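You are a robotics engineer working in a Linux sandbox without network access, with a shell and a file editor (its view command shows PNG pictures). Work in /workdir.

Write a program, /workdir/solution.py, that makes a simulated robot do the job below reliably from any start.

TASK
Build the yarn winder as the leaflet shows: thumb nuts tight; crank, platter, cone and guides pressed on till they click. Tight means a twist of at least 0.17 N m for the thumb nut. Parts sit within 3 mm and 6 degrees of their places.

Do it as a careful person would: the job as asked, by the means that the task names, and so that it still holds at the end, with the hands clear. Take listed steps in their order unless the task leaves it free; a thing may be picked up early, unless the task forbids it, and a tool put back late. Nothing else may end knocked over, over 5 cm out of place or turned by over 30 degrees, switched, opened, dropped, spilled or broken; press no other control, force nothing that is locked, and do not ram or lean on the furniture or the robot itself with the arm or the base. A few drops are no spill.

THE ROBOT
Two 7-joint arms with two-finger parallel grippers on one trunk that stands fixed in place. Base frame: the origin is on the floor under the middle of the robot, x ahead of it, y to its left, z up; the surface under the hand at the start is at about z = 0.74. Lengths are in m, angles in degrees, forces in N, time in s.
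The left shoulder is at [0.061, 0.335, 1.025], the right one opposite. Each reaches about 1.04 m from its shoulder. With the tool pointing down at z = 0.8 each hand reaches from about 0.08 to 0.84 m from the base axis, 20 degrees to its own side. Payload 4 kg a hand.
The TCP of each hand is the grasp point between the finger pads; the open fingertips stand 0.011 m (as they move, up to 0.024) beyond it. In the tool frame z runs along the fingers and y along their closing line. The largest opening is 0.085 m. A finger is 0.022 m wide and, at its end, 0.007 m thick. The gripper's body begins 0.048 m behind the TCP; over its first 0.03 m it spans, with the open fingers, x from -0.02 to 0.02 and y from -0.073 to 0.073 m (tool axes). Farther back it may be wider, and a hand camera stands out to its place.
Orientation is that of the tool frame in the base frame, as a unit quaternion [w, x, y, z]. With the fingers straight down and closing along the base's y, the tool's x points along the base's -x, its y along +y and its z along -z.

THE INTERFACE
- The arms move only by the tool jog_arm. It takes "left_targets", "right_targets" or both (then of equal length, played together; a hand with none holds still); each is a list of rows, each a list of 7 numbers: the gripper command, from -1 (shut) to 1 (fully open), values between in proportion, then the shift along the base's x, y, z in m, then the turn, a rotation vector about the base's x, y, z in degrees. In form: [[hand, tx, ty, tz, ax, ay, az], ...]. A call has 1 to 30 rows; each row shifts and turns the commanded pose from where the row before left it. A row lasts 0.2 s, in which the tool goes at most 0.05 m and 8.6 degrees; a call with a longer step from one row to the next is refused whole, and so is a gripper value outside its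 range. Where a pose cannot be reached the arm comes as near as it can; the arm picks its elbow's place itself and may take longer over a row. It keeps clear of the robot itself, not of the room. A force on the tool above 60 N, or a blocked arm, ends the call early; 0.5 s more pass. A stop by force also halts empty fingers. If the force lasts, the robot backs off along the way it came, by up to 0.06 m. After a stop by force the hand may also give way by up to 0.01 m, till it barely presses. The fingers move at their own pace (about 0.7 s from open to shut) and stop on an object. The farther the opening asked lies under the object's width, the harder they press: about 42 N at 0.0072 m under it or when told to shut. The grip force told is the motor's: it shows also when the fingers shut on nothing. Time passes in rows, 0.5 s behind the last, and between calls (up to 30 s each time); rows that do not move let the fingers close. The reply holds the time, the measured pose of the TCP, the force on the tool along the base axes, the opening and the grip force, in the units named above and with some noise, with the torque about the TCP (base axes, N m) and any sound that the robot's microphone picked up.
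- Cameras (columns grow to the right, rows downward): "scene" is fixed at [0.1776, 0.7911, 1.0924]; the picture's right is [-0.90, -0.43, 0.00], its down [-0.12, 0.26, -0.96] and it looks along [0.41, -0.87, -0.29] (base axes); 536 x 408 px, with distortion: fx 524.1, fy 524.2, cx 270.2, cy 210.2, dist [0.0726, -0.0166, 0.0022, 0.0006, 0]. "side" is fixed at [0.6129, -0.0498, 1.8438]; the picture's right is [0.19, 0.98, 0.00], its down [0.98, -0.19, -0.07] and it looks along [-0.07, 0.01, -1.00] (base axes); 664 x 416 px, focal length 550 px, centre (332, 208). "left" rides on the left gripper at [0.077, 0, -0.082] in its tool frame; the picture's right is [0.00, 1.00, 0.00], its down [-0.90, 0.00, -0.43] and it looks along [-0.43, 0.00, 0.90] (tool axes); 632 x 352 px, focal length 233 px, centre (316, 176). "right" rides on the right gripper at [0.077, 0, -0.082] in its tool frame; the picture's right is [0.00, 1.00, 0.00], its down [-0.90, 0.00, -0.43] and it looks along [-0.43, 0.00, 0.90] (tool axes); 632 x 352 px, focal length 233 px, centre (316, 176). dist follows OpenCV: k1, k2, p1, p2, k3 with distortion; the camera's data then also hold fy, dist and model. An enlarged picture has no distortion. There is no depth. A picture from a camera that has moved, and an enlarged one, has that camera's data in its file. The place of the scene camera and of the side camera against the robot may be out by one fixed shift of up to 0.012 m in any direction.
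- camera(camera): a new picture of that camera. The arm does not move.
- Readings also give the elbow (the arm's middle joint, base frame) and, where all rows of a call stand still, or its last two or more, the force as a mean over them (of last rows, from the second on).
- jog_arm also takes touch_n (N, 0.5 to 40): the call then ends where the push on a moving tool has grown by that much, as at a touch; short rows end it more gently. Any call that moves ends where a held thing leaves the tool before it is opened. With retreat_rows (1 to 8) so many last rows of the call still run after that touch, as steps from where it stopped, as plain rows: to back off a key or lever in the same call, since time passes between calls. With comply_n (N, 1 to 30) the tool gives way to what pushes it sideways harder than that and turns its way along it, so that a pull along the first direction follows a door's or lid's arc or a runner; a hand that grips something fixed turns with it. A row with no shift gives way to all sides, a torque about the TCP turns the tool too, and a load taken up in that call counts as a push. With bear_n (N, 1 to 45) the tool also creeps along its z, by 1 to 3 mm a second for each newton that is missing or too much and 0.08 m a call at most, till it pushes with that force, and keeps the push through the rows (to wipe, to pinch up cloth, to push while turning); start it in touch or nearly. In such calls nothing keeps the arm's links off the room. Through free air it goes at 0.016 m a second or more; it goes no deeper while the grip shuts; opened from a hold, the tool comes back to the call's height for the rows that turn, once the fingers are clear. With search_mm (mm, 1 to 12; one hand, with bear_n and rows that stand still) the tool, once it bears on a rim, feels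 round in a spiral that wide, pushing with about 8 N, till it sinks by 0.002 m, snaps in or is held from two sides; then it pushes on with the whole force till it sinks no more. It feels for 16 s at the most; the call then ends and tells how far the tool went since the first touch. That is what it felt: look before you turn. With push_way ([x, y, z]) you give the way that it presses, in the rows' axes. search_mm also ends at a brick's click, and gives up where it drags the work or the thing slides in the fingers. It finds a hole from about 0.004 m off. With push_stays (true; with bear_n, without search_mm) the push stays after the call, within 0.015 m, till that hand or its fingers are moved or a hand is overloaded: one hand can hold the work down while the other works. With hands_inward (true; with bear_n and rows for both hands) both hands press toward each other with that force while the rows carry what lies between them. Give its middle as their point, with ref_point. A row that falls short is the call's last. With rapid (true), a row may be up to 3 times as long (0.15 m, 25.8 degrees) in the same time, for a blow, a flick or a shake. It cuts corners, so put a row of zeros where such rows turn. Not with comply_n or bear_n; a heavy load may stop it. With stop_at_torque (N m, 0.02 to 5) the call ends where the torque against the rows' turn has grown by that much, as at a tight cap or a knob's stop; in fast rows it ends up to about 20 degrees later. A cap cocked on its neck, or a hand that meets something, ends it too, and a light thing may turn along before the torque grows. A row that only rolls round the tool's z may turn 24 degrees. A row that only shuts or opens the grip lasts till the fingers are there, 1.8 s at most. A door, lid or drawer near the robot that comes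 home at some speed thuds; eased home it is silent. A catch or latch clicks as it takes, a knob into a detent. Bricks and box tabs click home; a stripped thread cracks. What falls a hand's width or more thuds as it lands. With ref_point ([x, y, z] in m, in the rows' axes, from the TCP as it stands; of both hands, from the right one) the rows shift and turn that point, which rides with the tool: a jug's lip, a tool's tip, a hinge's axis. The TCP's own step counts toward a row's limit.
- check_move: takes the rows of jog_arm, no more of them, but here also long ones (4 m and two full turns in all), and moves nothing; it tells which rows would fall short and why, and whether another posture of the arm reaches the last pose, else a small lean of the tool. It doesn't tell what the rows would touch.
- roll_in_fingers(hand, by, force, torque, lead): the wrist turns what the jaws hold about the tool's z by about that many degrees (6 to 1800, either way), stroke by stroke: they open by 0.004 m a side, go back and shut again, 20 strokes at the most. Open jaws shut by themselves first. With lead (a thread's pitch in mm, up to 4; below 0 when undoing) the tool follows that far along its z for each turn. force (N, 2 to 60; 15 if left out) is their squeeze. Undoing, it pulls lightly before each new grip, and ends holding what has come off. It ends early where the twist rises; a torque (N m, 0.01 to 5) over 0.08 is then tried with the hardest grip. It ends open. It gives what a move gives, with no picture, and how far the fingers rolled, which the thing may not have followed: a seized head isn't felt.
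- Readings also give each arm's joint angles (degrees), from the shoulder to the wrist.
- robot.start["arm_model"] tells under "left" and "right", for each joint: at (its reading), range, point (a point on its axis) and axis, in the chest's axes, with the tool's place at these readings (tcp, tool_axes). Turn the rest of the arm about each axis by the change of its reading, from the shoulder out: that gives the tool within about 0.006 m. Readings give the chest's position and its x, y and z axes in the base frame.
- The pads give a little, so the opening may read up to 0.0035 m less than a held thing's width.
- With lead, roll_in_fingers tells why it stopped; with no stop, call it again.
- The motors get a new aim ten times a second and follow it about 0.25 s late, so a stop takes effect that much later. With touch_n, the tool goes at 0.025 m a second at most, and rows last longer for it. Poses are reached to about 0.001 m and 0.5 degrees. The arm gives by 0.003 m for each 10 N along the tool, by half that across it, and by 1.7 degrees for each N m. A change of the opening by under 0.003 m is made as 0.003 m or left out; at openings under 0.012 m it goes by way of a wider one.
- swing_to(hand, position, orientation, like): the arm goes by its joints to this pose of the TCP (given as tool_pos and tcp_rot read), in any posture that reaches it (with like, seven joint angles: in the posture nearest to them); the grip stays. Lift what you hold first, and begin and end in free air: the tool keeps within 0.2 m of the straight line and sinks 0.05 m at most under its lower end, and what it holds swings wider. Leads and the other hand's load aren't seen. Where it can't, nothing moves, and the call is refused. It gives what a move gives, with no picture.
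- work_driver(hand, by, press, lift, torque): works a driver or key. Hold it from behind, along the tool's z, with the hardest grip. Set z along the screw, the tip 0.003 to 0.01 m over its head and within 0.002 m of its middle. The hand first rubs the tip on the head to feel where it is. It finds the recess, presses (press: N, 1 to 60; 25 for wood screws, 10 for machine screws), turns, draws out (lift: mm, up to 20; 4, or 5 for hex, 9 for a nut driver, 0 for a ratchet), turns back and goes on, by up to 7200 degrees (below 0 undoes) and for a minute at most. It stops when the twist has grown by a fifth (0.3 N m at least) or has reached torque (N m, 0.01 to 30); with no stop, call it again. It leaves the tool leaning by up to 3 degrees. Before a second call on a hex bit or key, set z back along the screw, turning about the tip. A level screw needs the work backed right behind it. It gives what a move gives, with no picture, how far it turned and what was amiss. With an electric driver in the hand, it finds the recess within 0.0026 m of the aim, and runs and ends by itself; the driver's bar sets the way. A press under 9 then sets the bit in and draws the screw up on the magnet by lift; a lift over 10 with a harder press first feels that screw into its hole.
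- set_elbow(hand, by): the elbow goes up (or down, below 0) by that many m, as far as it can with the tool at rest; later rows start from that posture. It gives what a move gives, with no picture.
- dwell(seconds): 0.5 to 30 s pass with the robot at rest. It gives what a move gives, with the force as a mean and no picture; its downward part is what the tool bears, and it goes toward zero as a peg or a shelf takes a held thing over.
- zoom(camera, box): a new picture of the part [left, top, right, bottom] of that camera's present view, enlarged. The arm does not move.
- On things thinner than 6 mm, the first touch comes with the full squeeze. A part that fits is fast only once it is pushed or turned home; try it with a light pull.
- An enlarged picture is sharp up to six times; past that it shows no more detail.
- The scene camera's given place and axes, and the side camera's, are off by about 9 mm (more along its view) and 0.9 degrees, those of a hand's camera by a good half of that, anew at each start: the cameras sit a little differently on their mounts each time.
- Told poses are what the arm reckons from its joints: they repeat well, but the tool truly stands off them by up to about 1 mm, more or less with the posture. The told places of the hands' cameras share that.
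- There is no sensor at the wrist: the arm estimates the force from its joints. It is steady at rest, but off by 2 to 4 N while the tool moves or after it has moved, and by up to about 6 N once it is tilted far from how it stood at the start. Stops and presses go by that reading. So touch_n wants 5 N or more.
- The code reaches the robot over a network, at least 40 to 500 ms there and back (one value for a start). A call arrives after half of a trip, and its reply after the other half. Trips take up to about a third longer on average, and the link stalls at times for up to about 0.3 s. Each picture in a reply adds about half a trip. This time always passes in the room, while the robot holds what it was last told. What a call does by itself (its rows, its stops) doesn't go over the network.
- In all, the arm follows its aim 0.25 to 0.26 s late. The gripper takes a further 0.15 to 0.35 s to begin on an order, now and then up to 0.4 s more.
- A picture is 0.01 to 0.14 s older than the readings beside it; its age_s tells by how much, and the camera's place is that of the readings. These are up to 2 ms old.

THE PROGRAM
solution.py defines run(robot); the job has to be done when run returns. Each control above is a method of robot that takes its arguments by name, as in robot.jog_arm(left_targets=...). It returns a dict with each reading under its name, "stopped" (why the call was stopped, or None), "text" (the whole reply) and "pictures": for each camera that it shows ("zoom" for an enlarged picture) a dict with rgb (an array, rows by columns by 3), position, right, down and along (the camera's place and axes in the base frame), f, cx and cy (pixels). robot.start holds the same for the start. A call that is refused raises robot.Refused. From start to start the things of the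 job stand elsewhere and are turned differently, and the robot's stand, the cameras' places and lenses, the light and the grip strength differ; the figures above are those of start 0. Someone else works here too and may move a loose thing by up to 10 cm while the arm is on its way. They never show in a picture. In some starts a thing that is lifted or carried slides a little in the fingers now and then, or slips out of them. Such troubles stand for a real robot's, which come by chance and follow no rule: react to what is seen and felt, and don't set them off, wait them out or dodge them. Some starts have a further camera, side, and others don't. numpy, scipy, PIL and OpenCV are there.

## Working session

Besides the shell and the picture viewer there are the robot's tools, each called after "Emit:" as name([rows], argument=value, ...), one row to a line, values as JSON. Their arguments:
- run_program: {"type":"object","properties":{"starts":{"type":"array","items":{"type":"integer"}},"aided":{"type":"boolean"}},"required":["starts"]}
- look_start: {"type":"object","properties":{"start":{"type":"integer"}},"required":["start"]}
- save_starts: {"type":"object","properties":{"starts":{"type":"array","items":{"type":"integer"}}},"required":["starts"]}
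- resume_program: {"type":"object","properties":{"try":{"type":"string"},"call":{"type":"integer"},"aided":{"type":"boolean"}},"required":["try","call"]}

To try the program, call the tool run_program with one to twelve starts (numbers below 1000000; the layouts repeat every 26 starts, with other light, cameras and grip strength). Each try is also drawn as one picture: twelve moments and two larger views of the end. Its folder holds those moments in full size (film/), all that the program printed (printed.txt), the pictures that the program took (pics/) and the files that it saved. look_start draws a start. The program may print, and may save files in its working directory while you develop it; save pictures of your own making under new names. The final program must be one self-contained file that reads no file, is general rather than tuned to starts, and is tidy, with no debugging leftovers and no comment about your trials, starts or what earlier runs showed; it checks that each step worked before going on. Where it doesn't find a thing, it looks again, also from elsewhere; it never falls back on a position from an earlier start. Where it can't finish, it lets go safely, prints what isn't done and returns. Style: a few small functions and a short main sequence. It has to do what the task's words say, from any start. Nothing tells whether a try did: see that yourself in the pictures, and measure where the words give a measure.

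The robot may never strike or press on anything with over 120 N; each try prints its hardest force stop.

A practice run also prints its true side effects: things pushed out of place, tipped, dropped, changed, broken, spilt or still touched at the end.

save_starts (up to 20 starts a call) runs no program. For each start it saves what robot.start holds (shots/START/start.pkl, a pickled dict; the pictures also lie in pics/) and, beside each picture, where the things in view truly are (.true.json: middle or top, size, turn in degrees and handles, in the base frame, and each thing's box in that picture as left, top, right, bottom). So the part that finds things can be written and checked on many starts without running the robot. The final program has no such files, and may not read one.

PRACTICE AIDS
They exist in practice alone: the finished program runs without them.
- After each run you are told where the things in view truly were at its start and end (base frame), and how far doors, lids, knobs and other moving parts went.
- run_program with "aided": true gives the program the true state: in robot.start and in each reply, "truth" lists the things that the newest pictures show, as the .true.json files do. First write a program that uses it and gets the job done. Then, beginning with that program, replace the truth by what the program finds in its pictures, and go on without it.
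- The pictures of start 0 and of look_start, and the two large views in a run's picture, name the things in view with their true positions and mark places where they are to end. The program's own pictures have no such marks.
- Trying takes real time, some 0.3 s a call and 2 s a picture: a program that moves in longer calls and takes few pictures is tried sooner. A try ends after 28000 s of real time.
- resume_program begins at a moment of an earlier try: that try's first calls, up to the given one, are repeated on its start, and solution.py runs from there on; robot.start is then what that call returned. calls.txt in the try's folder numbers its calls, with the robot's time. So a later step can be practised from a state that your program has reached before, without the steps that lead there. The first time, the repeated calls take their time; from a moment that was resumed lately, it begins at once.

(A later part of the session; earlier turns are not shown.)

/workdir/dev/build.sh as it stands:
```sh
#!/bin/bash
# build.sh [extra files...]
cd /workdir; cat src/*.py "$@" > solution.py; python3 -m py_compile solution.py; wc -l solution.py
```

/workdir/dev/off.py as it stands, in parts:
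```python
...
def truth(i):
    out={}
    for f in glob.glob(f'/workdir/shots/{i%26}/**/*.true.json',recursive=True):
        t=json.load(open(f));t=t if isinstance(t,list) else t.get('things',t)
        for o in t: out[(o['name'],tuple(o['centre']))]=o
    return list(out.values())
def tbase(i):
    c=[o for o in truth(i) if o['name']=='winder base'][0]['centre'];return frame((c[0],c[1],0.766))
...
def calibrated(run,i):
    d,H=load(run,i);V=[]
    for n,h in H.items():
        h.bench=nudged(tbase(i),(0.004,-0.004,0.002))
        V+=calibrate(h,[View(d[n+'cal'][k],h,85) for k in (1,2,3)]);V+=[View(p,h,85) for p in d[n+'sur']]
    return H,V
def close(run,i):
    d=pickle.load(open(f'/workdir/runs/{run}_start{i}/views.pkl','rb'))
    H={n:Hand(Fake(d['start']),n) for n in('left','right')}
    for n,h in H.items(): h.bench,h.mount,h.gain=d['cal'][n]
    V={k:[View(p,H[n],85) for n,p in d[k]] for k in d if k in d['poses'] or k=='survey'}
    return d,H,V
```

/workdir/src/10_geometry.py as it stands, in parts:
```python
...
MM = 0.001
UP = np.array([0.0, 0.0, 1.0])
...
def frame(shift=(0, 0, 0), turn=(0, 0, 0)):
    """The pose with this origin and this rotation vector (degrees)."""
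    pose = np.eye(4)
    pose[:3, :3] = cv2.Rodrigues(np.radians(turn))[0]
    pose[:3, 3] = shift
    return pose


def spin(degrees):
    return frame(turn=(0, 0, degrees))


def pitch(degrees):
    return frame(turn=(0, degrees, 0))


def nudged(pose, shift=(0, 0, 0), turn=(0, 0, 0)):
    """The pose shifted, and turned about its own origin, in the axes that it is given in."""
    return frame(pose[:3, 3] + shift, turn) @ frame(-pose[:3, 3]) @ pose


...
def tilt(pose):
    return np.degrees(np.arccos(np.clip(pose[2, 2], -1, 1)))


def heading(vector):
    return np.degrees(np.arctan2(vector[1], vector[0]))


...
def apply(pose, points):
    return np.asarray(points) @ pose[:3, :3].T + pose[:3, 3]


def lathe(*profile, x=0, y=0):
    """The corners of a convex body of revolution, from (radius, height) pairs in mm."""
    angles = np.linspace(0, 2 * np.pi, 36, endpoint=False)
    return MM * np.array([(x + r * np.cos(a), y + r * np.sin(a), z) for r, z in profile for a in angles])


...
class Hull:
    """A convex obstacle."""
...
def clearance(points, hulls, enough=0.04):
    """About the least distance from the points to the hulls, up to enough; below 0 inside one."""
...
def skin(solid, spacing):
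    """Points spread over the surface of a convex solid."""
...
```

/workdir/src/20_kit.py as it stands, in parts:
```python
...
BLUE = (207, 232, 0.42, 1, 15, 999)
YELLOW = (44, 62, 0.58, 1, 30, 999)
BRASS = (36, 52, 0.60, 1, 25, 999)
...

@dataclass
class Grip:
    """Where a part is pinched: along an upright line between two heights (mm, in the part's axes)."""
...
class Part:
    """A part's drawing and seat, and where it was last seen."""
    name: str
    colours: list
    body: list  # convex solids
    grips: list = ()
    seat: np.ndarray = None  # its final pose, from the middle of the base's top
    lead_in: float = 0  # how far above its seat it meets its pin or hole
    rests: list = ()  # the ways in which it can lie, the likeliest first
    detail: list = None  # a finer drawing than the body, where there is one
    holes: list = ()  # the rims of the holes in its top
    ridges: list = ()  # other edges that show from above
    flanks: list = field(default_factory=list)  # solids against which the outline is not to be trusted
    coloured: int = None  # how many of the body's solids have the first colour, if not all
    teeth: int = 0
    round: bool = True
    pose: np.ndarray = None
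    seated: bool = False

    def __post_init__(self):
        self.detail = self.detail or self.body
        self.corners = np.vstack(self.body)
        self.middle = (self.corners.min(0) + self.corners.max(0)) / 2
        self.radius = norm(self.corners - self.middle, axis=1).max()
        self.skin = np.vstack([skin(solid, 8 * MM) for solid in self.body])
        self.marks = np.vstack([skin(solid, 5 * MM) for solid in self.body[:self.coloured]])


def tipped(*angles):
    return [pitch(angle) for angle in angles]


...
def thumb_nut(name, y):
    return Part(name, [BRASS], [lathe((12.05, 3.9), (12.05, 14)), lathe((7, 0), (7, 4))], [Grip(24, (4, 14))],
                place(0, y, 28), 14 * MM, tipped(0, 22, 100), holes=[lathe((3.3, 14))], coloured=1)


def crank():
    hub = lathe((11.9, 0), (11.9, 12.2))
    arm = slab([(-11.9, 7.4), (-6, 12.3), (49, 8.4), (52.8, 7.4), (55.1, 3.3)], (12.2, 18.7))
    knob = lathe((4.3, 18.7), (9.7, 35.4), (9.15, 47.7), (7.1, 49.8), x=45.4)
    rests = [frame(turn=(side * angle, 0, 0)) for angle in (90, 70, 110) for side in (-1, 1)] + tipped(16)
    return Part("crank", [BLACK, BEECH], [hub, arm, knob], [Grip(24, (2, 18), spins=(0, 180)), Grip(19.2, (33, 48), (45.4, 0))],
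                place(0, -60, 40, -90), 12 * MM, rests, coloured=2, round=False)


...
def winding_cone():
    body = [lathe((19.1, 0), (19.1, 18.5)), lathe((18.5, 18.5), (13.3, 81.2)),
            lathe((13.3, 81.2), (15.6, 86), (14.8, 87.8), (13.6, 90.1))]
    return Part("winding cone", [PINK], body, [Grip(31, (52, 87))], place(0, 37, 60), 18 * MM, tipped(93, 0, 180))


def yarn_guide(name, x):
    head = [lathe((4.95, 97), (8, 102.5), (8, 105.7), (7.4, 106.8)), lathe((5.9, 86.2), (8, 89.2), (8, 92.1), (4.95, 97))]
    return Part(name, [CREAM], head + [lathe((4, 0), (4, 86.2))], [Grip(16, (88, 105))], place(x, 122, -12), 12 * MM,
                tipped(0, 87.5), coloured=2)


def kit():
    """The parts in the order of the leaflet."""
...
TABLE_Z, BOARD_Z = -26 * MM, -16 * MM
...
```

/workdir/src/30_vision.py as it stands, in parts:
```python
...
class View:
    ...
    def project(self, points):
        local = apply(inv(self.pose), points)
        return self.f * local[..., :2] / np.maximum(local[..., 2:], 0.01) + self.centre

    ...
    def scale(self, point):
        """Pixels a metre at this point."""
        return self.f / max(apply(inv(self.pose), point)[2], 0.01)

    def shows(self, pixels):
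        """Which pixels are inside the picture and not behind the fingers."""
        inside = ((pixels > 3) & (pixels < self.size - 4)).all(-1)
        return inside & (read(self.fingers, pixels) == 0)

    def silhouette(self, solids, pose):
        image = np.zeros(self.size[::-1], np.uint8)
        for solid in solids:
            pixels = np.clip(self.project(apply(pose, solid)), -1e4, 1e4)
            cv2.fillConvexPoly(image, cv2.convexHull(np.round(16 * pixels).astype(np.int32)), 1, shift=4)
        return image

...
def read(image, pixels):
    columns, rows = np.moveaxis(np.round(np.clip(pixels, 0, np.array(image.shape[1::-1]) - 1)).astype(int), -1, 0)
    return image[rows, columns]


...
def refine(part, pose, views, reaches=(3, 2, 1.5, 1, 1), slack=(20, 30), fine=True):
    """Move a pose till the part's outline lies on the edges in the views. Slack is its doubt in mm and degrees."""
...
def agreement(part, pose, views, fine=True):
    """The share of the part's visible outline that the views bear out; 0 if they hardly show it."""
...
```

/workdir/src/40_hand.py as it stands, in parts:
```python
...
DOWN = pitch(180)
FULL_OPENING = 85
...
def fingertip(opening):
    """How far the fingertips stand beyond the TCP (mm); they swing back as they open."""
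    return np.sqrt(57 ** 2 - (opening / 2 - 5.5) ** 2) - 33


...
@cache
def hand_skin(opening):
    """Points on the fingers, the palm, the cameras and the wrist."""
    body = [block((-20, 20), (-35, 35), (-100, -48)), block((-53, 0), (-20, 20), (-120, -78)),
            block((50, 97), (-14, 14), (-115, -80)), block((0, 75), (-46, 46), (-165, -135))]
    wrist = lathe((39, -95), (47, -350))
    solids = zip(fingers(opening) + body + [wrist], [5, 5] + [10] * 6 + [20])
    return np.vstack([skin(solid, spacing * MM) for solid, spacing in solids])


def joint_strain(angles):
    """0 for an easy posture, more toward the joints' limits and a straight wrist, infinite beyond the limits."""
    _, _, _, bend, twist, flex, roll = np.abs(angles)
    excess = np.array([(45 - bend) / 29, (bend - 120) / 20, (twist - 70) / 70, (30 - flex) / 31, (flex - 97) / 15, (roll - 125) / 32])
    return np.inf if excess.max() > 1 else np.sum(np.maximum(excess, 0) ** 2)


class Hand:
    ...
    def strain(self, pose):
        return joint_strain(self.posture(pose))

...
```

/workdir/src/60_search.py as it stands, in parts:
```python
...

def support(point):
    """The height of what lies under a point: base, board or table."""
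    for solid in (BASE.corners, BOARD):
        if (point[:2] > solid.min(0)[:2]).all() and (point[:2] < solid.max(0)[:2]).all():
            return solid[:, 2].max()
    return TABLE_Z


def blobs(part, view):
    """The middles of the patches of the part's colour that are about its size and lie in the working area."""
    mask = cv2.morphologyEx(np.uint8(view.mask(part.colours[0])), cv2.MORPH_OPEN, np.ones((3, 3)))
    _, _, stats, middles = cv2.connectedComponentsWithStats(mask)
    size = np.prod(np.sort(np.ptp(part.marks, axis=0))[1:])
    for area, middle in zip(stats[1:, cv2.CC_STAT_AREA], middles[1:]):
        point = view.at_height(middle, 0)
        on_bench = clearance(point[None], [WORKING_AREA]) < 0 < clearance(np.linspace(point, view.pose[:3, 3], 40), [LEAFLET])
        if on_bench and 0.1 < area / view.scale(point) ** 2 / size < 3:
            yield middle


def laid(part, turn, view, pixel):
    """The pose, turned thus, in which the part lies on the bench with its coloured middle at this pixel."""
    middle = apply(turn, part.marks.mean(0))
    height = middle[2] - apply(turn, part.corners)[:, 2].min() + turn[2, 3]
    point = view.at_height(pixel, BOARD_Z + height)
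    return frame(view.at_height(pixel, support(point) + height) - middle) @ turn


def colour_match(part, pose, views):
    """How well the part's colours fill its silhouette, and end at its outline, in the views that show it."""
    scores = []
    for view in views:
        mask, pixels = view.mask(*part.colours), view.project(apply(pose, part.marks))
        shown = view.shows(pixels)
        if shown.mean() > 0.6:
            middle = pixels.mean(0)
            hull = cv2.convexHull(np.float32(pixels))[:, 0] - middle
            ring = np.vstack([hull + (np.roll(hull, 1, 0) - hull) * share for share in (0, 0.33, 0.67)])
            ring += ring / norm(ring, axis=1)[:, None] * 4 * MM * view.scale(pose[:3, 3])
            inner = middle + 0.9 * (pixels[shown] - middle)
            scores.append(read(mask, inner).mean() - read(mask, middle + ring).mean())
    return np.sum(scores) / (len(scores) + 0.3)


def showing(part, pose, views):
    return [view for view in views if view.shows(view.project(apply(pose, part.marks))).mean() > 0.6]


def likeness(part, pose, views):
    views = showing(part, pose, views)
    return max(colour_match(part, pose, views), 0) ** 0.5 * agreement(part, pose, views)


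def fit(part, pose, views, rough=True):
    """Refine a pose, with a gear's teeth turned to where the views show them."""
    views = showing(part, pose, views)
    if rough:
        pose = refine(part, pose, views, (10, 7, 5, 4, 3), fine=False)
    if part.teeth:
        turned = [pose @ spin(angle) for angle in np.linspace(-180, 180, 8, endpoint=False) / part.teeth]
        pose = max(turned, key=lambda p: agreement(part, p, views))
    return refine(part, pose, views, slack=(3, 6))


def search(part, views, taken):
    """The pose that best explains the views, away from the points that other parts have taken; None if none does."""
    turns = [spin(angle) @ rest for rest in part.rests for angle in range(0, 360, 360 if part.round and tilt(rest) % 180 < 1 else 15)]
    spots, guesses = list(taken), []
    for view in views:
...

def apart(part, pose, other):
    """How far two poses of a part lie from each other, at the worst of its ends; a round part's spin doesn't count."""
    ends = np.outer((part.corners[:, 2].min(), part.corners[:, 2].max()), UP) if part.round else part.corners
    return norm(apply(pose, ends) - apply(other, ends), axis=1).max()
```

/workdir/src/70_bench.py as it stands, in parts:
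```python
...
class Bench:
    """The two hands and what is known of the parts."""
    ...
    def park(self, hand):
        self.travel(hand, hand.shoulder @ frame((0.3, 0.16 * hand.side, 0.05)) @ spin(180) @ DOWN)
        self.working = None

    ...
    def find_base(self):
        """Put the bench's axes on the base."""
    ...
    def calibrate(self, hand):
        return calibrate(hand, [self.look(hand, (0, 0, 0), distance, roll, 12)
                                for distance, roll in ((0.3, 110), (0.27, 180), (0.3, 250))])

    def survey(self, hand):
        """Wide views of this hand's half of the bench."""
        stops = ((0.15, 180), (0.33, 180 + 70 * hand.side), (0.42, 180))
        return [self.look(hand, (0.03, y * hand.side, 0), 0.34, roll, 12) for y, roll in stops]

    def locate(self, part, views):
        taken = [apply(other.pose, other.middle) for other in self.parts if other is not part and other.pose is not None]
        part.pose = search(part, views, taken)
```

View /tmp/a.png

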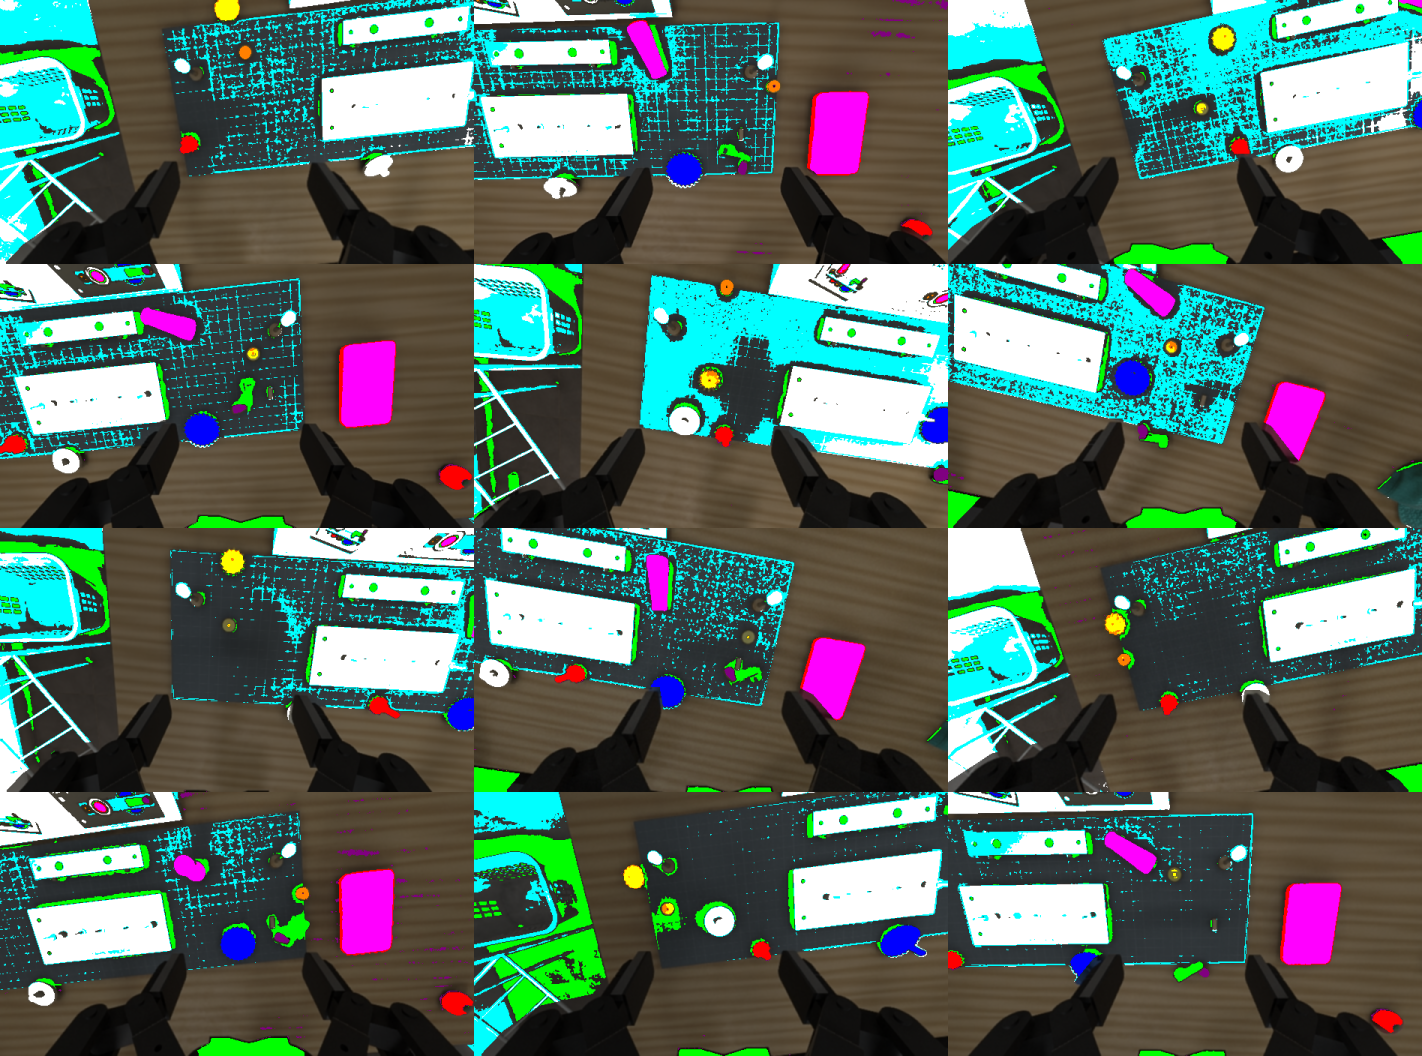

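```bash
cd /workdir && cat > /tmp/t.py <<'EOF'
exec(open('/workdir/dev/off.py').read())
S={}
for i in (0,2,12,15):
    d,H,V=close('007',i)
    for part in kit():
        if part.name in V and any(k in part.name for k in('nut','crank','gear plate','platter','guide','idler')):
            if i==12 and part.name=='crank' or i==15 and part.name=='left thumb nut':continue
            pose=d['poses'][part.name]
            sols={part.name.split()[-1]:part.body[:part.coloured]}
            if part.name=='crank':sols['knob']=part.body[2:]
            if 'idler' in part.name:sols={'idler':part.body[1:]}
            if part.name=='gear plate':sols={'plate':part.detail}
            for k,s in sols.items():
              for v in V[part.name]+showing(part,pose,V['survey']):
                m=cv2.erode(v.silhouette(s,pose),np.ones((int(v.scale(pose[:3,3])*.003)*2+1,)*2))&(v.fingers==0)
                if m.sum()>10:S.setdefault(k,[]).append(np.percentile(v.hsv[m>0],[15,50,85],axis=0))
    g=np.array(list(product(np.linspace(-.1,.17,28),np.linspace(-.42,.42,80),[BOARD_Z])));g=g[np.abs(g[:,1])>.16]
    t=np.array(list(product(np.linspace(-.25,-.13,12),np.linspace(-.5,.5,80),[TABLE_Z])))
    for v in V['survey']:
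        for k,q in(('board',g),('table',t)):
            u=v.project(q);ok=v.shows(u)
            if ok.sum()>100:S.setdefault(k,[]).append(np.percentile(read(v.hsv,u)[ok],[15,50,85],axis=0))
    print(i,[round(float(x[1,2])) for x in S['board'][-12:]])
np.set_printoptions(precision=2)
for k,a in S.items():
    a=np.array(a);print(k,len(a))
    for c,n in enumerate('HSV'):print('  ',n,'lo',np.percentile(a[:,0,c],[2,20]),'med',np.percentile(a[:,1,c],[2,20,50,80,98]),'hi',np.percentile(a[:,2,c],[80,98]))
EOF
python3 /tmp/t.py
```

```text
0 [118, 112, 121, 111, 111, 118, 114, 116, 114, 108, 117, 119]
2 [112, 121, 128, 114, 111, 112, 119, 116, 111, 111, 123, 113]
12 [118, 117, 111, 117, 108, 113, 115, 116, 113, 115, 109, 116]
15 [107, 116, 125, 105, 109, 112, 118, 115, 118, 126, 122, 117]
idler 43
   H lo [40.83 43.41] med [43.81 45.01 45.47 46.2  47.01] hi [46.87 47.43]
   S lo [0.61 0.68] med [0.62 0.72 0.77 0.81 0.84] hi [0.89 0.92]
   V lo [ 66.17 103.39] med [136.87 153.81 178.21 200.79 250.25] hi [223.   256.24]
plate 39
   H lo [19.79 32.14] med [ 29.34  39.5   55.09 202.43 211.25] hi [211.5  252.29]
   S lo [0.   0.01] med [0.01 0.01 0.02 0.03 0.05] hi [0.04 0.08]
   V lo [110.41 130.9 ] med [136.91 151.86 165.4  180.68 231.67] hi [203.07 267.05]
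nut 76
   H lo [37.3  39.45] med [39.08 40.02 40.97 42.76 48.01] hi [43.71 52.51]
   S lo [0.46 0.62] med [0.6  0.71 0.74 0.77 0.79] hi [0.8  0.83]
   V lo [30.15 75.96] med [100.13 129.99 157.77 204.53 268.45] hi [220.95 273.21]
crank 28
   H lo [17.5  25.12] med [ 29.61  37.7  212.   221.43 230.33] hi [253.38 329.64]
   S lo [0.01 0.02] med [0.02 0.04 0.06 0.08 0.12] hi [0.17 0.48]
   V lo [22.98 32.47] med [37.82 43.52 48.34 71.62 83.78] hi [90.05 98.61]
knob 26
   H lo [27.88 28.38] med [ 28.46  29.36  30.3   31.48 121.12] hi [ 32.26 131.39]
   S lo [0.05 0.45] med [0.23 0.52 0.53 0.54 0.55] hi [0.58 0.61]
   V lo [ 42.71 103.61] med [ 86.07 160.83 171.99 193.41 212.93] hi [212.04 224.84]
platter 50
   H lo [35.96 39.22] med [37.4  40.36 42.5  45.05 45.43] hi [47.01 47.56]
   S lo [0.1  0.11] med [0.11 0.12 0.13 0.15 0.16] hi [0.18 0.21]
   V lo [143.84 164.38] med [163.28 205.41 216.76 229.53 244.19] hi [243.65 263.67]
guide 70
   H lo [22.7  33.95] med [ 27.17  36.76  42.21  50.67 201.67] hi [ 59.73 205.26]
   S lo [0.02 0.03] med [0.03 0.04 0.07 0.08 0.11] hi [0.12 0.15]
   V lo [137.55 157.09] med [147.39 191.08 215.34 243.99 280.63] hi [253.33 285.69]
board 48
   H lo [ 51.29 196.36] med [197.03 199.44 201.8  202.57 204.7 ] hi [206.4  217.88]
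   S lo [0.12 0.12] med [0.12 0.13 0.13 0.14 0.14] hi [0.15 0.46]
   V lo [54.65 94.99] med [107.05 110.99 114.78 118.39 125.86] hi [131.28 137.31]
table 48
   H lo [32.32 33.93] med [33.17 34.57 35.59 35.99 36.28] hi [37.   37.13]
   S lo [0.31 0.33] med [0.35 0.36 0.36 0.37 0.38] hi [0.41 0.42]
   V lo [150.35 166.59] med [174.12 186.05 195.79 201.56 211.93] hi [215.86 230.41]
```

```bash
cd /workdir && python3 - <<'EOF'
p='src/20_kit.py';s=open(p).read()
i=s.index('YELLOW = ');j=s.index('@dataclass\nclass Grip')
s=s[:i]+'''YELLOW = (41, 62, 0.52, 1, 30, 999)
BRASS = (37, 56, 0.52, 1, 25, 999)
GLINT = (46, 70, 0.25, 1, 190, 999)
PINK = (-42, -14, 0.35, 1, 25, 999)
CREAM = (10, 80, 0, 0.24, 125, 999)
STEEL = (0, 360, 0, 0.075, 105, 999)
CHARCOAL = (0, 360, 0, 0.10, 0, 95)
BLACK = (0, 360, 0, 0.30, 0, 48)
BEECH = (20, 33, 0.46, 1, 50, 999)


'''+s[j:]
s=s.replace("[BRASS]","[BRASS, GLINT]").replace("[BLACK, BEECH]","[CHARCOAL, BLACK, BEECH]").replace("rests, coloured=2, round=False","rests, round=False")
s=s.replace("Part(name, [CREAM], head","Part(name, [CREAM, STEEL], head").replace("have the first colour","have these colours")
open(p,'w').write(s)

p='src/60_search.py';s=open(p).read()
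s=s.replace("view.mask(part.colours[0])","view.mask(*part.colours)")
i=s.index('def colour_match');j=s.index('def apart')
s=s[:i]+'''def colour_match(part, pose, views):
    """How well the part's colours fill its silhouette, and end at its outline and holes, in the views that show it."""
    scores = []
    for view in views:
        mask, pixels = view.mask(*part.colours), view.project(apply(pose, part.marks))
        shown = view.shows(pixels)
        if shown.mean() > 0.6:
            middle = pixels.mean(0)
            hull = cv2.convexHull(np.float32(pixels))[:, 0] - middle
            ring = np.vstack([hull + (np.roll(hull, 1, 0) - hull) * share for share in (0, 0.33, 0.67)])
            ring += ring / (norm(ring, axis=1)[:, None] + 1e-9) * 4 * MM * view.scale(pose[:3, 3])
            holes = sum(read(mask, view.project(apply(pose, hole.mean(0)))) for hole in part.holes)
            inner = middle + 0.9 * (pixels[shown] - middle)
            scores.append(read(mask, inner).mean() - read(mask, middle + ring).mean() - 0.08 * holes)
    return np.sum(scores) / (len(scores) + 0.3)


def showing(part, pose, views):
    """The five views, at most, that show the part largest."""
    views = [view for view in views if view.shows(view.project(apply(pose, part.marks))).mean() > 0.6]
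    return sorted(views, key=lambda view: -view.scale(pose[:3, 3]))[:5]


def likeness(part, pose, views):
    return max(colour_match(part, pose, views), 0) ** 0.5 * agreement(part, pose, showing(part, pose, views))


def fit(part, pose, views, slack=(20, 30)):
    """Refine a rough pose, with a gear's teeth turned to where the views show them."""
    pose = refine(part, pose, views, (10, 7, 5, 4, 3), (slack[0], 0.1 if part.teeth else slack[1]), fine=False)
    if part.teeth:
        turned = [pose @ spin(angle) for angle in np.linspace(-180, 180, 8, endpoint=False) / part.teeth]
        pose = max(turned, key=lambda p: agreement(part, p, views))
    return refine(part, pose, views, slack=slack)


def guesses(part, views, taken):
    """Rough poses at the three likeliest patches: the best few for each way in which the part can lie."""
    spots, patches = list(taken), []
    for view, pixel in ((view, pixel) for view in views for pixel in blobs(part, view)):
        point = apply(laid(part, part.rests[0], view, pixel), part.marks.mean(0))
        if all(norm((point - spot)[:2]) > 12 * MM for spot in spots):
            spots.append(point)
            found = []
            for rest in part.rests:
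                step = 360 if part.round and tilt(rest) % 180 < 1 else 45 if part.round and tilt(rest) < 35 else 12
                poses = [laid(part, spin(angle) @ rest, view, pixel) for angle in range(0, 360, step)]
                scored = [(colour_match(part, pose, views), rest, pose) for pose in poses]
                found += sorted(scored, key=lambda guess: -guess[0])[:4 if step == 45 else 2]
            patches.append((max(score for score, _, _ in found), found))
    for best, found in sorted(patches, key=lambda patch: -patch[0])[:3]:
        yield from ((rest, pose) for score, rest, pose in found if score > max(0.15, best - 0.3))


def search(part, views, taken):
    """The pose that best explains the views, away from the points that other parts have taken; None if none does."""
    best, found = 0.4, None
    for rest, pose in guesses(part, views, taken):
        pose = fit(part, pose, showing(part, pose, views))
        score = likeness(part, pose, views) - 0.08 * (tilt(rest) > 120) - 0.02 * (rest is not part.rests[0])
        if score > best and all(norm(apply(pose, part.middle) - point) > 15 * MM for point in taken):
            best, found = score, pose
    return found


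'''+s[j:]
open(p,'w').write(s)
EOF
cat > dev/tsearch.py <<'EOF'
exec(open('/workdir/dev/off.py').read())
for a in sys.argv[1:]:
    run,i=a.split(':');i=int(i)
    V=calibrated(run,i)[1] if run=='006' else close(run,i)[2]['survey']
    parts=kit();T=truth(i)
    for part in parts:
        t=time.time()
        part.pose=search(part,V,[apply(p.pose,p.middle) for p in parts if p.pose is not None])
        if part.pose is None: print(a,part.name,'NONE',round(time.time()-t,1));continue
        c=apply(tbase(i)@part.pose,part.middle)
        o=min([o for o in T if o['name'] in part.name],key=lambda o:norm(c-o['centre']))
        vs=showing(part,part.pose,V);e=(c-o['centre'])*1e3
        print(a,f'{part.name:16}',e.round(1),'tilt',round(tilt(part.pose)),o.get('tilt'),'like %.2f col %.2f agr %.2f'%(likeness(part,part.pose,V),colour_match(part,part.pose,V),agreement(part,part.pose,vs)),round(time.time()-t,1),'<<<<' if norm(e)>3 or abs(tilt(part.pose)-o['tilt'])>6 else '',round(heading(part.pose[:,0])) if 'plate' in part.name else '')
EOF
export OMP_NUM_THREADS=1; (python3 dev/tsearch.py 007:0 007:2 006:1 > /tmp/d1.txt 2>&1 & python3 dev/tsearch.py 007:12 007:15 006:3 > /tmp/d2.txt 2>&1; wait); cat /tmp/d1.txt /tmp/d2.txt
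```

```text
007:0 idler gear       [ 0.  -0.7 -0.1] tilt 15 14 like 0.80 col 0.80 agr 0.90 5.5  
007:0 small gear       [-0.3 -0.9  2. ] tilt 3 0 like 0.79 col 0.75 agr 0.91 1.9  
007:0 large gear       [ 0.2 -0.1  0.3] tilt 0 0 like 0.90 col 0.91 agr 0.95 2.8  
007:0 gear plate       [ 0.2  0.2 -0.5] tilt 1 0 like 0.84 col 0.74 agr 0.98 2.7  0
007:0 left thumb nut   [1.2 0.2 0.5] tilt 6 0 like 0.87 col 0.77 agr 0.99 1.0 <<<< 
007:0 right thumb nut  [-0.2 -0.4  0.1] tilt 6 0 like 0.83 col 0.75 agr 0.95 0.6  
007:0 crank            [18.4 -3.2 -0.2] tilt 89 90 like 0.45 col 0.43 agr 0.68 8.3 <<<< 
007:0 platter          [1.  0.1 0.4] tilt 27 29 like 0.90 col 0.93 agr 0.94 5.4  
007:0 winding cone     [ 0.1  0.3 -0.3] tilt 92 93 like 0.97 col 0.95 agr 1.00 1.0  
007:0 far yarn guide   [ 0.5 -0.8  0.2] tilt 1 0 like 0.81 col 0.85 agr 0.88 1.6  
007:0 near yarn guide  [-0.3 -0.4  0.8] tilt 1 0 like 0.80 col 0.85 agr 0.86 1.4  
007:2 idler gear       [-0.2 -0.2  1.5] tilt 4 0 like 0.81 col 0.78 agr 0.91 4.1  
007:2 small gear       [ 0.   0.5 -0.2] tilt 0 0 like 0.91 col 0.88 agr 0.98 2.9  
007:2 large gear       [ 0.1 -0.4 -0.9] tilt 0 0 like 0.90 col 0.95 agr 0.93 4.5  
007:2 gear plate       [-0.1 -0.  -0.1] tilt 0 0 like 0.89 col 0.79 agr 1.00 5.7  0
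007:2 left thumb nut   [-0.3  0.1  0.9] tilt 4 0 like 0.86 col 0.77 agr 0.99 1.1  
007:2 right thumb nut  [ 0.1  0.4 -0.9] tilt 4 0 like 0.86 col 0.83 agr 0.95 0.6  
007:2 crank            [-5.9 -6.1  0.4] tilt 17 70 like 0.48 col 0.56 agr 0.65 5.9 <<<< 
007:2 platter          [-0.5 -0.1  0.7] tilt 1 0 like 0.86 col 0.87 agr 0.92 4.5  
007:2 winding cone     [ 0.1  0.1 -0.5] tilt 93 93 like 0.96 col 0.95 agr 0.99 1.1  
007:2 far yarn guide   [ 0.1 -0.2 -0.4] tilt 0 0 like 0.82 col 0.86 agr 0.88 2.0  
007:2 near yarn guide  [-0.1  0.   0.6] tilt 0 0 like 0.73 col 0.75 agr 0.85 2.1  
006:1 idler gear       [0.4 0.1 0.9] tilt 5 0 like 0.84 col 0.79 agr 0.95 8.6  
006:1 small gear       [-0.4  0.5 -0.5] tilt 1 0 like 0.88 col 0.88 agr 0.93 4.2  
006:1 large gear       [ 0.2 -0.1  0.3] tilt 0 0 like 0.89 col 0.90 agr 0.93 9.7  
006:1 gear plate       [ 0.6  0.2 -0.3] tilt 2 0 like 0.87 col 0.78 agr 0.98 5.5  0
006:1 left thumb nut   [ 0.5 -0.6 -0.5] tilt 5 0 like 0.89 col 0.78 agr 1.00 1.6  
006:1 right thumb nut  [-0.1 -0.2  0.6] tilt 3 0 like 0.86 col 0.83 agr 0.95 0.9  
006:1 crank            [ 0.2 -0.8  0.7] tilt 91 90 like 0.75 col 0.73 agr 0.87 12.5  
006:1 platter          [-0.9  0.4 -0.4] tilt 1 0 like 0.82 col 0.93 agr 0.85 5.5  
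006:1 winding cone     [ 0.2 -0.8 -0.5] tilt 93 93 like 0.93 col 0.88 agr 0.98 1.4  
006:1 far yarn guide   [ 0.6 -0.4  0.5] tilt 0 0 like 0.79 col 0.85 agr 0.86 2.2  
006:1 near yarn guide  [ 0.3 -0.   0.4] tilt 0 0 like 0.71 col 0.74 agr 0.83 2.1  
007:12 idler gear       [-0.2  0.4  0.3] tilt 2 0 like 0.85 col 0.81 agr 0.94 7.0  
007:12 small gear       [-0.3  0.4 -0.3] tilt 0 0 like 0.85 col 0.82 agr 0.95 2.2  
007:12 large gear       [ 0.2 -0.2 -0.4] tilt 1 0 like 0.85 col 0.89 agr 0.91 7.4  
007:12 gear plate       [-0.   0.1 -0.5] tilt 0 0 like 0.85 col 0.73 agr 1.00 3.1  0
007:12 left thumb nut   [-0.7  0.3  0.7] tilt 2 0 like 0.94 col 0.88 agr 1.00 0.9  
007:12 right thumb nut  [0.1 0.4 1.1] tilt 4 0 like 0.92 col 0.85 agr 0.99 0.5  
007:12 crank            [-0.8 -0.2 -0.5] tilt 93 90 like 0.79 col 0.68 agr 0.96 6.9  
007:12 platter          [-0.9  0.9  0.8] tilt 4 0 like 0.73 col 0.92 agr 0.76 6.1  
007:12 winding cone     [-0.3 -0.1  0.7] tilt 0 0 like 0.97 col 0.95 agr 1.00 1.8  
007:12 far yarn guide   [-0.1  0.2  1. ] tilt 0 0 like 0.80 col 0.90 agr 0.85 1.4  
007:12 near yarn guide  [-0.1 -0.1  0.2] tilt 1 0 like 0.76 col 0.78 agr 0.86 0.8  
007:15 idler gear       [0.3 0.2 0.4] tilt 13 14 like 0.75 col 0.80 agr 0.84 5.0  
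007:15 small gear       [0.3 0.2 0. ] tilt 1 0 like 0.90 col 0.87 agr 0.96 2.8  
007:15 large gear       [-0.2 -0.4 -1.3] tilt 16 16 like 0.92 col 0.93 agr 0.96 2.7  
007:15 gear plate       [ 0.  -0.1 -0.7] tilt 1 0 like 0.87 col 0.76 agr 1.00 7.2  0
007:15 left thumb nut   [ 0.1 -0.1 -0.2] tilt 5 0 like 0.79 col 0.72 agr 0.93 1.0  
007:15 right thumb nut  [ 0.3 -0.8  0.7] tilt 6 0 like 0.70 col 0.63 agr 0.87 0.5  
007:15 crank            [-0.8 -1.5 -1.5] tilt 110 111 like 0.79 col 0.71 agr 0.94 15.3  
007:15 platter          [ 0.1 -0.8  0.3] tilt 1 0 like 0.86 col 0.82 agr 0.95 5.0  
007:15 winding cone     [-0.4  0.5  0.1] tilt 93 93 like 0.96 col 0.95 agr 0.99 0.9  
007:15 far yarn guide   [ 0.2 -0.6 -0.3] tilt 0 0 like 0.84 col 0.87 agr 0.90 2.7  
007:15 near yarn guide  [0.1 0.  1.6] tilt 0 0 like 0.74 col 0.77 agr 0.84 2.6  
006:3 idler gear       [ 1.5 -0.1  1. ] tilt 0 0 like 0.86 col 0.84 agr 0.93 5.3  
006:3 small gear       [ 0.2 -0.3 -1.1] tilt 0 0 like 0.85 col 0.85 agr 0.92 7.6  
006:3 large gear       [ 0.2 -0.  -0. ] tilt 1 0 like 0.88 col 0.89 agr 0.93 6.3  
006:3 gear plate       [ 0.2  0.2 -0.5] tilt 1 0 like 0.82 col 0.69 agr 0.99 11.8  0
006:3 left thumb nut   [0.8 0.3 0.3] tilt 7 0 like 0.82 col 0.70 agr 0.98 1.4 <<<< 
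006:3 right thumb nut  [ 0.4  0.1 -0.6] tilt 6 0 like 0.79 col 0.74 agr 0.92 1.0  
006:3 crank NONE 7.5
006:3 platter          [0.  0.3 2. ] tilt 4 0 like 0.70 col 0.91 agr 0.74 5.0  
006:3 winding cone     [-0.2 -0.2 -0. ] tilt 92 93 like 0.96 col 0.92 agr 1.00 1.1  
006:3 far yarn guide   [1.1 0.2 0.5] tilt 0 0 like 0.74 col 0.79 agr 0.83 1.7  
006:3 near yarn guide  [ 1.1 -4.5  0. ] tilt 6 0 like 0.69 col 0.78 agr 0.78 2.0 <<<< 
```

```bash
cd /workdir && python3 - <<'EOF'
p='src/20_kit.py';s=open(p).read()
s=s.replace("    coloured: int = None  # how many of the body's solids have these colours, if not all\n","    paint: list = None  # pairs of colours and solids, unless it is of one colour all over; it is spotted by the first\n")
s=s.replace('''        self.marks = np.vstack([skin(solid, 5 * MM) for solid in self.body[:self.coloured]])
''','''        self.patches = [(colours, np.vstack([skin(solid, 5 * MM) for solid in solids]))
                        for colours, solids in self.paint or [(self.colours, self.body)]]
        self.marks = self.patches[0][1]
''')
s=s.replace("holes=[lathe((3.3, 14))], coloured=1)","holes=[lathe((3.3, 14))])")
s=s.replace("tipped(0, 87.5), coloured=2)","tipped(0, 87.5), paint=[([CREAM, STEEL], head)])")
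s=s.replace("12 * MM, rests, round=False)","12 * MM, rests, paint=[([BEECH], [knob]), ([CHARCOAL, BLACK], [hub, arm])], round=False)")
open(p,'w').write(s)
p='src/60_search.py';s=open(p).read()
s=s.replace("np.uint8(view.mask(*part.colours))","np.uint8(view.mask(*part.patches[0][0]))")
s=s.replace('''    for view in views:
        mask, pixels = view.mask(*part.colours), view.project(apply(pose, part.marks))
''','''    for view, (colours, marks) in product(views, part.patches):
        mask, pixels = view.mask(*colours), view.project(apply(pose, marks))
''')
s=s.replace('''        pose = fit(part, pose, showing(part, pose, views))
        score = likeness(part, pose, views) - 0.08 * (tilt(rest) > 120) - 0.02 * (rest is not part.rests[0])''','''        pose = fit(part, pose, showing(part, pose, views), (20, LEVEL if tilt(rest) < 1 else 30))
        score = likeness(part, pose, views) - 0.08 * (tilt(rest) > 120) - 0.04 * (rest is not part.rests[0])''')
s=s.replace('''def support(point):''','''LEVEL = (0.05, 0.05, 30)  # the doubt about the turn of a thing that stands flat


def support(point):''')
open(p,'w').write(s)
EOF
export OMP_NUM_THREADS=1; (python3 dev/tsearch.py 007:0 007:2 006:1 006:12 006:15 > /tmp/d1.txt 2>&1 & python3 dev/tsearch.py 007:12 007:15 006:3 006:0 006:2 > /tmp/d2.txt 2>&1; wait); cat /tmp/d1.txt /tmp/d2.txt | grep -E 'crank|<<|NONE|Error'; cat /tmp/d[12].txt | awk '{for(i=1;i<=NF;i++)if($i=="like")print $(i+1),$2,$3}' | sort -n | head -5
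```

```text
007:0 crank            [0.4 0.2 0.2] tilt 91 90 like 0.85 col 0.79 agr 0.96 1.7  
007:2 crank            [-0.2 -0.1 -1.8] tilt 69 70 like 0.84 col 0.74 agr 0.98 1.8  
006:1 crank            [ 0.7 -0.5 -0.3] tilt 91 90 like 0.82 col 0.76 agr 0.94 2.7  
006:12 crank            [-1.1 -0.8 -1.1] tilt 92 90 like 0.72 col 0.66 agr 0.89 3.1  
006:15 crank            [-0.6 -0.8 -1.9] tilt 110 111 like 0.75 col 0.66 agr 0.93 2.4  
007:12 right thumb nut  [-0.6  0.6  0.6] tilt 6 0 like 0.94 col 0.89 agr 1.00 0.4 <<<< 
007:12 crank            [-0.8 -0.2 -0.6] tilt 93 90 like 0.74 col 0.66 agr 0.91 2.5  
007:15 crank            [-0.8 -1.4 -0.6] tilt 110 111 like 0.81 col 0.70 agr 0.97 1.1  
006:3 crank            [-0.6 -0.2  0.5] tilt 88 90 like 0.76 col 0.70 agr 0.90 2.6  
006:0 crank            [ 0.3  0.2 -0.4] tilt 90 90 like 0.81 col 0.79 agr 0.91 7.9  
006:2 crank            [ 0.3  0.4 -1. ] tilt 70 70 like 0.84 col 0.74 agr 0.98 3.4  
0.67 near yarn
0.70 near yarn
0.71 right thumb
0.72 crank [-1.1
0.72 near yarn
```

```bash
cd /workdir && sed -i 's/best, found = 0.4, None/best, found = 0.5, None/' src/60_search.py && cat > src/65_plan.py <<'EOF'

# ---------------------------------------------------------------- choosing a hold

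STAND_OFF = 0.05  # how far the hand stands back before and after a hold
SPREAD = 16  # by how much (mm) the fingers open wider than what they take


@dataclass
class Hold:
    """A way to take a part: the tool's pose in the part's axes."""
    cost: float
    pose: np.ndarray
    width: float


def backed(tool, distance=STAND_OFF):
    return tool @ frame(-distance * UP)


def holds(part, leans):
    """The holds that pinch a part along one of its grips and touch it nowhere else, the firmest first."""
    found, own = [], [Hull(solid) for solid in part.body]
    for rank, grip in enumerate(part.grips):
        tip = fingertip(grip.width) * MM
        line = MM * np.array([(*grip.at, z) for z in np.arange(*grip.heights, 0.5)])
        spins = grip.spins or ([0] if part.round else range(0, 360, 20))
        for angle, lean, depth in product(spins, leans, MM * np.array([2, 4, 6, 9, 12, 16])):
            pose = backed(frame(line.mean(0)) @ spin(angle) @ pitch(lean) @ DOWN, tip - depth)
            x, _, z = apply(inv(pose), line).T
            covered = np.sum((np.abs(x) < 10 * MM) & (z < tip - MM) & (z > tip - 36 * MM)) / min(len(line), 44)
            if clearance(apply(pose, hand_skin(grip.width + 5)), own) > 1.5 * MM:
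                found.append(Hold(0.6 * rank + (lean / 50) ** 2 + 2 * max(1 - covered, 0), pose, grip.width))
    return sorted(found, key=lambda hold: hold.cost)


def room(tool, width, obstacles):
    """The hand's clearance on its way to a hold of this width, and in it."""
    stages = ((0, width), (0, width + SPREAD), (0.015, width + SPREAD), (0.03, width + SPREAD), (STAND_OFF, FULL_OPENING))
    return min(clearance(apply(backed(tool, back), hand_skin(opening)), obstacles, 8 * MM) for back, opening in stages)


def easiest(hand, options, hold, obstacles, limit=np.inf):
    """Of pairs of a cost and a part's pose, the one that the hand holds most easily, with its whole cost; under a limit."""
    def effort(pose):
        tool = pose @ hold.pose
        return max(hand.strain(tool), hand.strain(nudged(backed(tool), 0.03 * UP))) + (tilt(tool @ DOWN) / 90) ** 2

    best = (limit, None)
    for cost, pose in sorted(((cost + effort(pose), pose) for cost, pose in options), key=lambda option: option[0]):
        if cost >= best[0]:
            break
        clear = room(pose @ hold.pose, hold.width, obstacles) / MM
        if clear > 2.5 and cost + (8 - clear) / 8 < best[0]:
            best = (cost + (8 - clear) / 8, pose)
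    return best


def spun(part, pose, cost=0):
    """The poses that look the same as this one, as options."""
    count = part.teeth or (24 if part.round else 1)
    return [(cost, pose @ spin(360 * k / count)) for k in range(count)]


def plan(part, goals, hands, obstacles, leans):
    """The hand, its pose and the hold with which the part is best taken to one of the goals; None if there is no way."""
    best, found = 12, None
    for hold, hand in product(holds(part, leans), hands):
        limit = best - hold.cost
        if limit > 0:
            taking, start = easiest(hand, spun(part, part.pose), hold, obstacles, limit)
            putting, goal = easiest(hand, goals, hold, obstacles, limit - taking) if start is not None else (0, None)
            if goal is not None:
                best, found = hold.cost + taking + putting, (hand, start @ hold.pose, hold)
    return found
EOF
python3 - <<'EOF'
p='/workdir/src/40_hand.py';s=open(p).read()
s=s.replace("np.sum(np.maximum(excess, 0) ** 2)","np.sum(np.maximum(excess, 0) ** 2) + (roll / 400) ** 2")
s=s.replace("def hand_skin(opening):","def hand_skin(opening):")
open(p,'w').write(s)
p='/workdir/src/20_kit.py';s=open(p).read()
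s=s.replace("[Grip(31, (52, 87))]","[Grip(32, (52, 87)), Grip(36, (20, 50))]")
open(p,'w').write(s)
EOF
cat > dev/collect.py <<'EOF'


import pickle, time
def run(robot):
    b=Bench(robot);out={}
    b.park(b.hands[1]);b.find_base();V=[]
    for h in b.hands:
        V+=b.calibrate(h)+b.survey(h)
    out['start']=robot.start
    out['cal']={h.name:(h.bench,h.mount,h.gain) for h in b.hands}
    out['survey']=[(v.hand.name,v.picture) for v in V]
    for p in b.parts: b.locate(p,V)
    out['poses']={p.name:p.pose for p in b.parts}
    pickle.dump(out,open('views.pkl','wb'))
EOF
dev/build.sh dev/collect.py; df -h /workdir | tail -1
```

```text
893 solution.py
/dev/vda        252G  2.1G   80G   3% /
```

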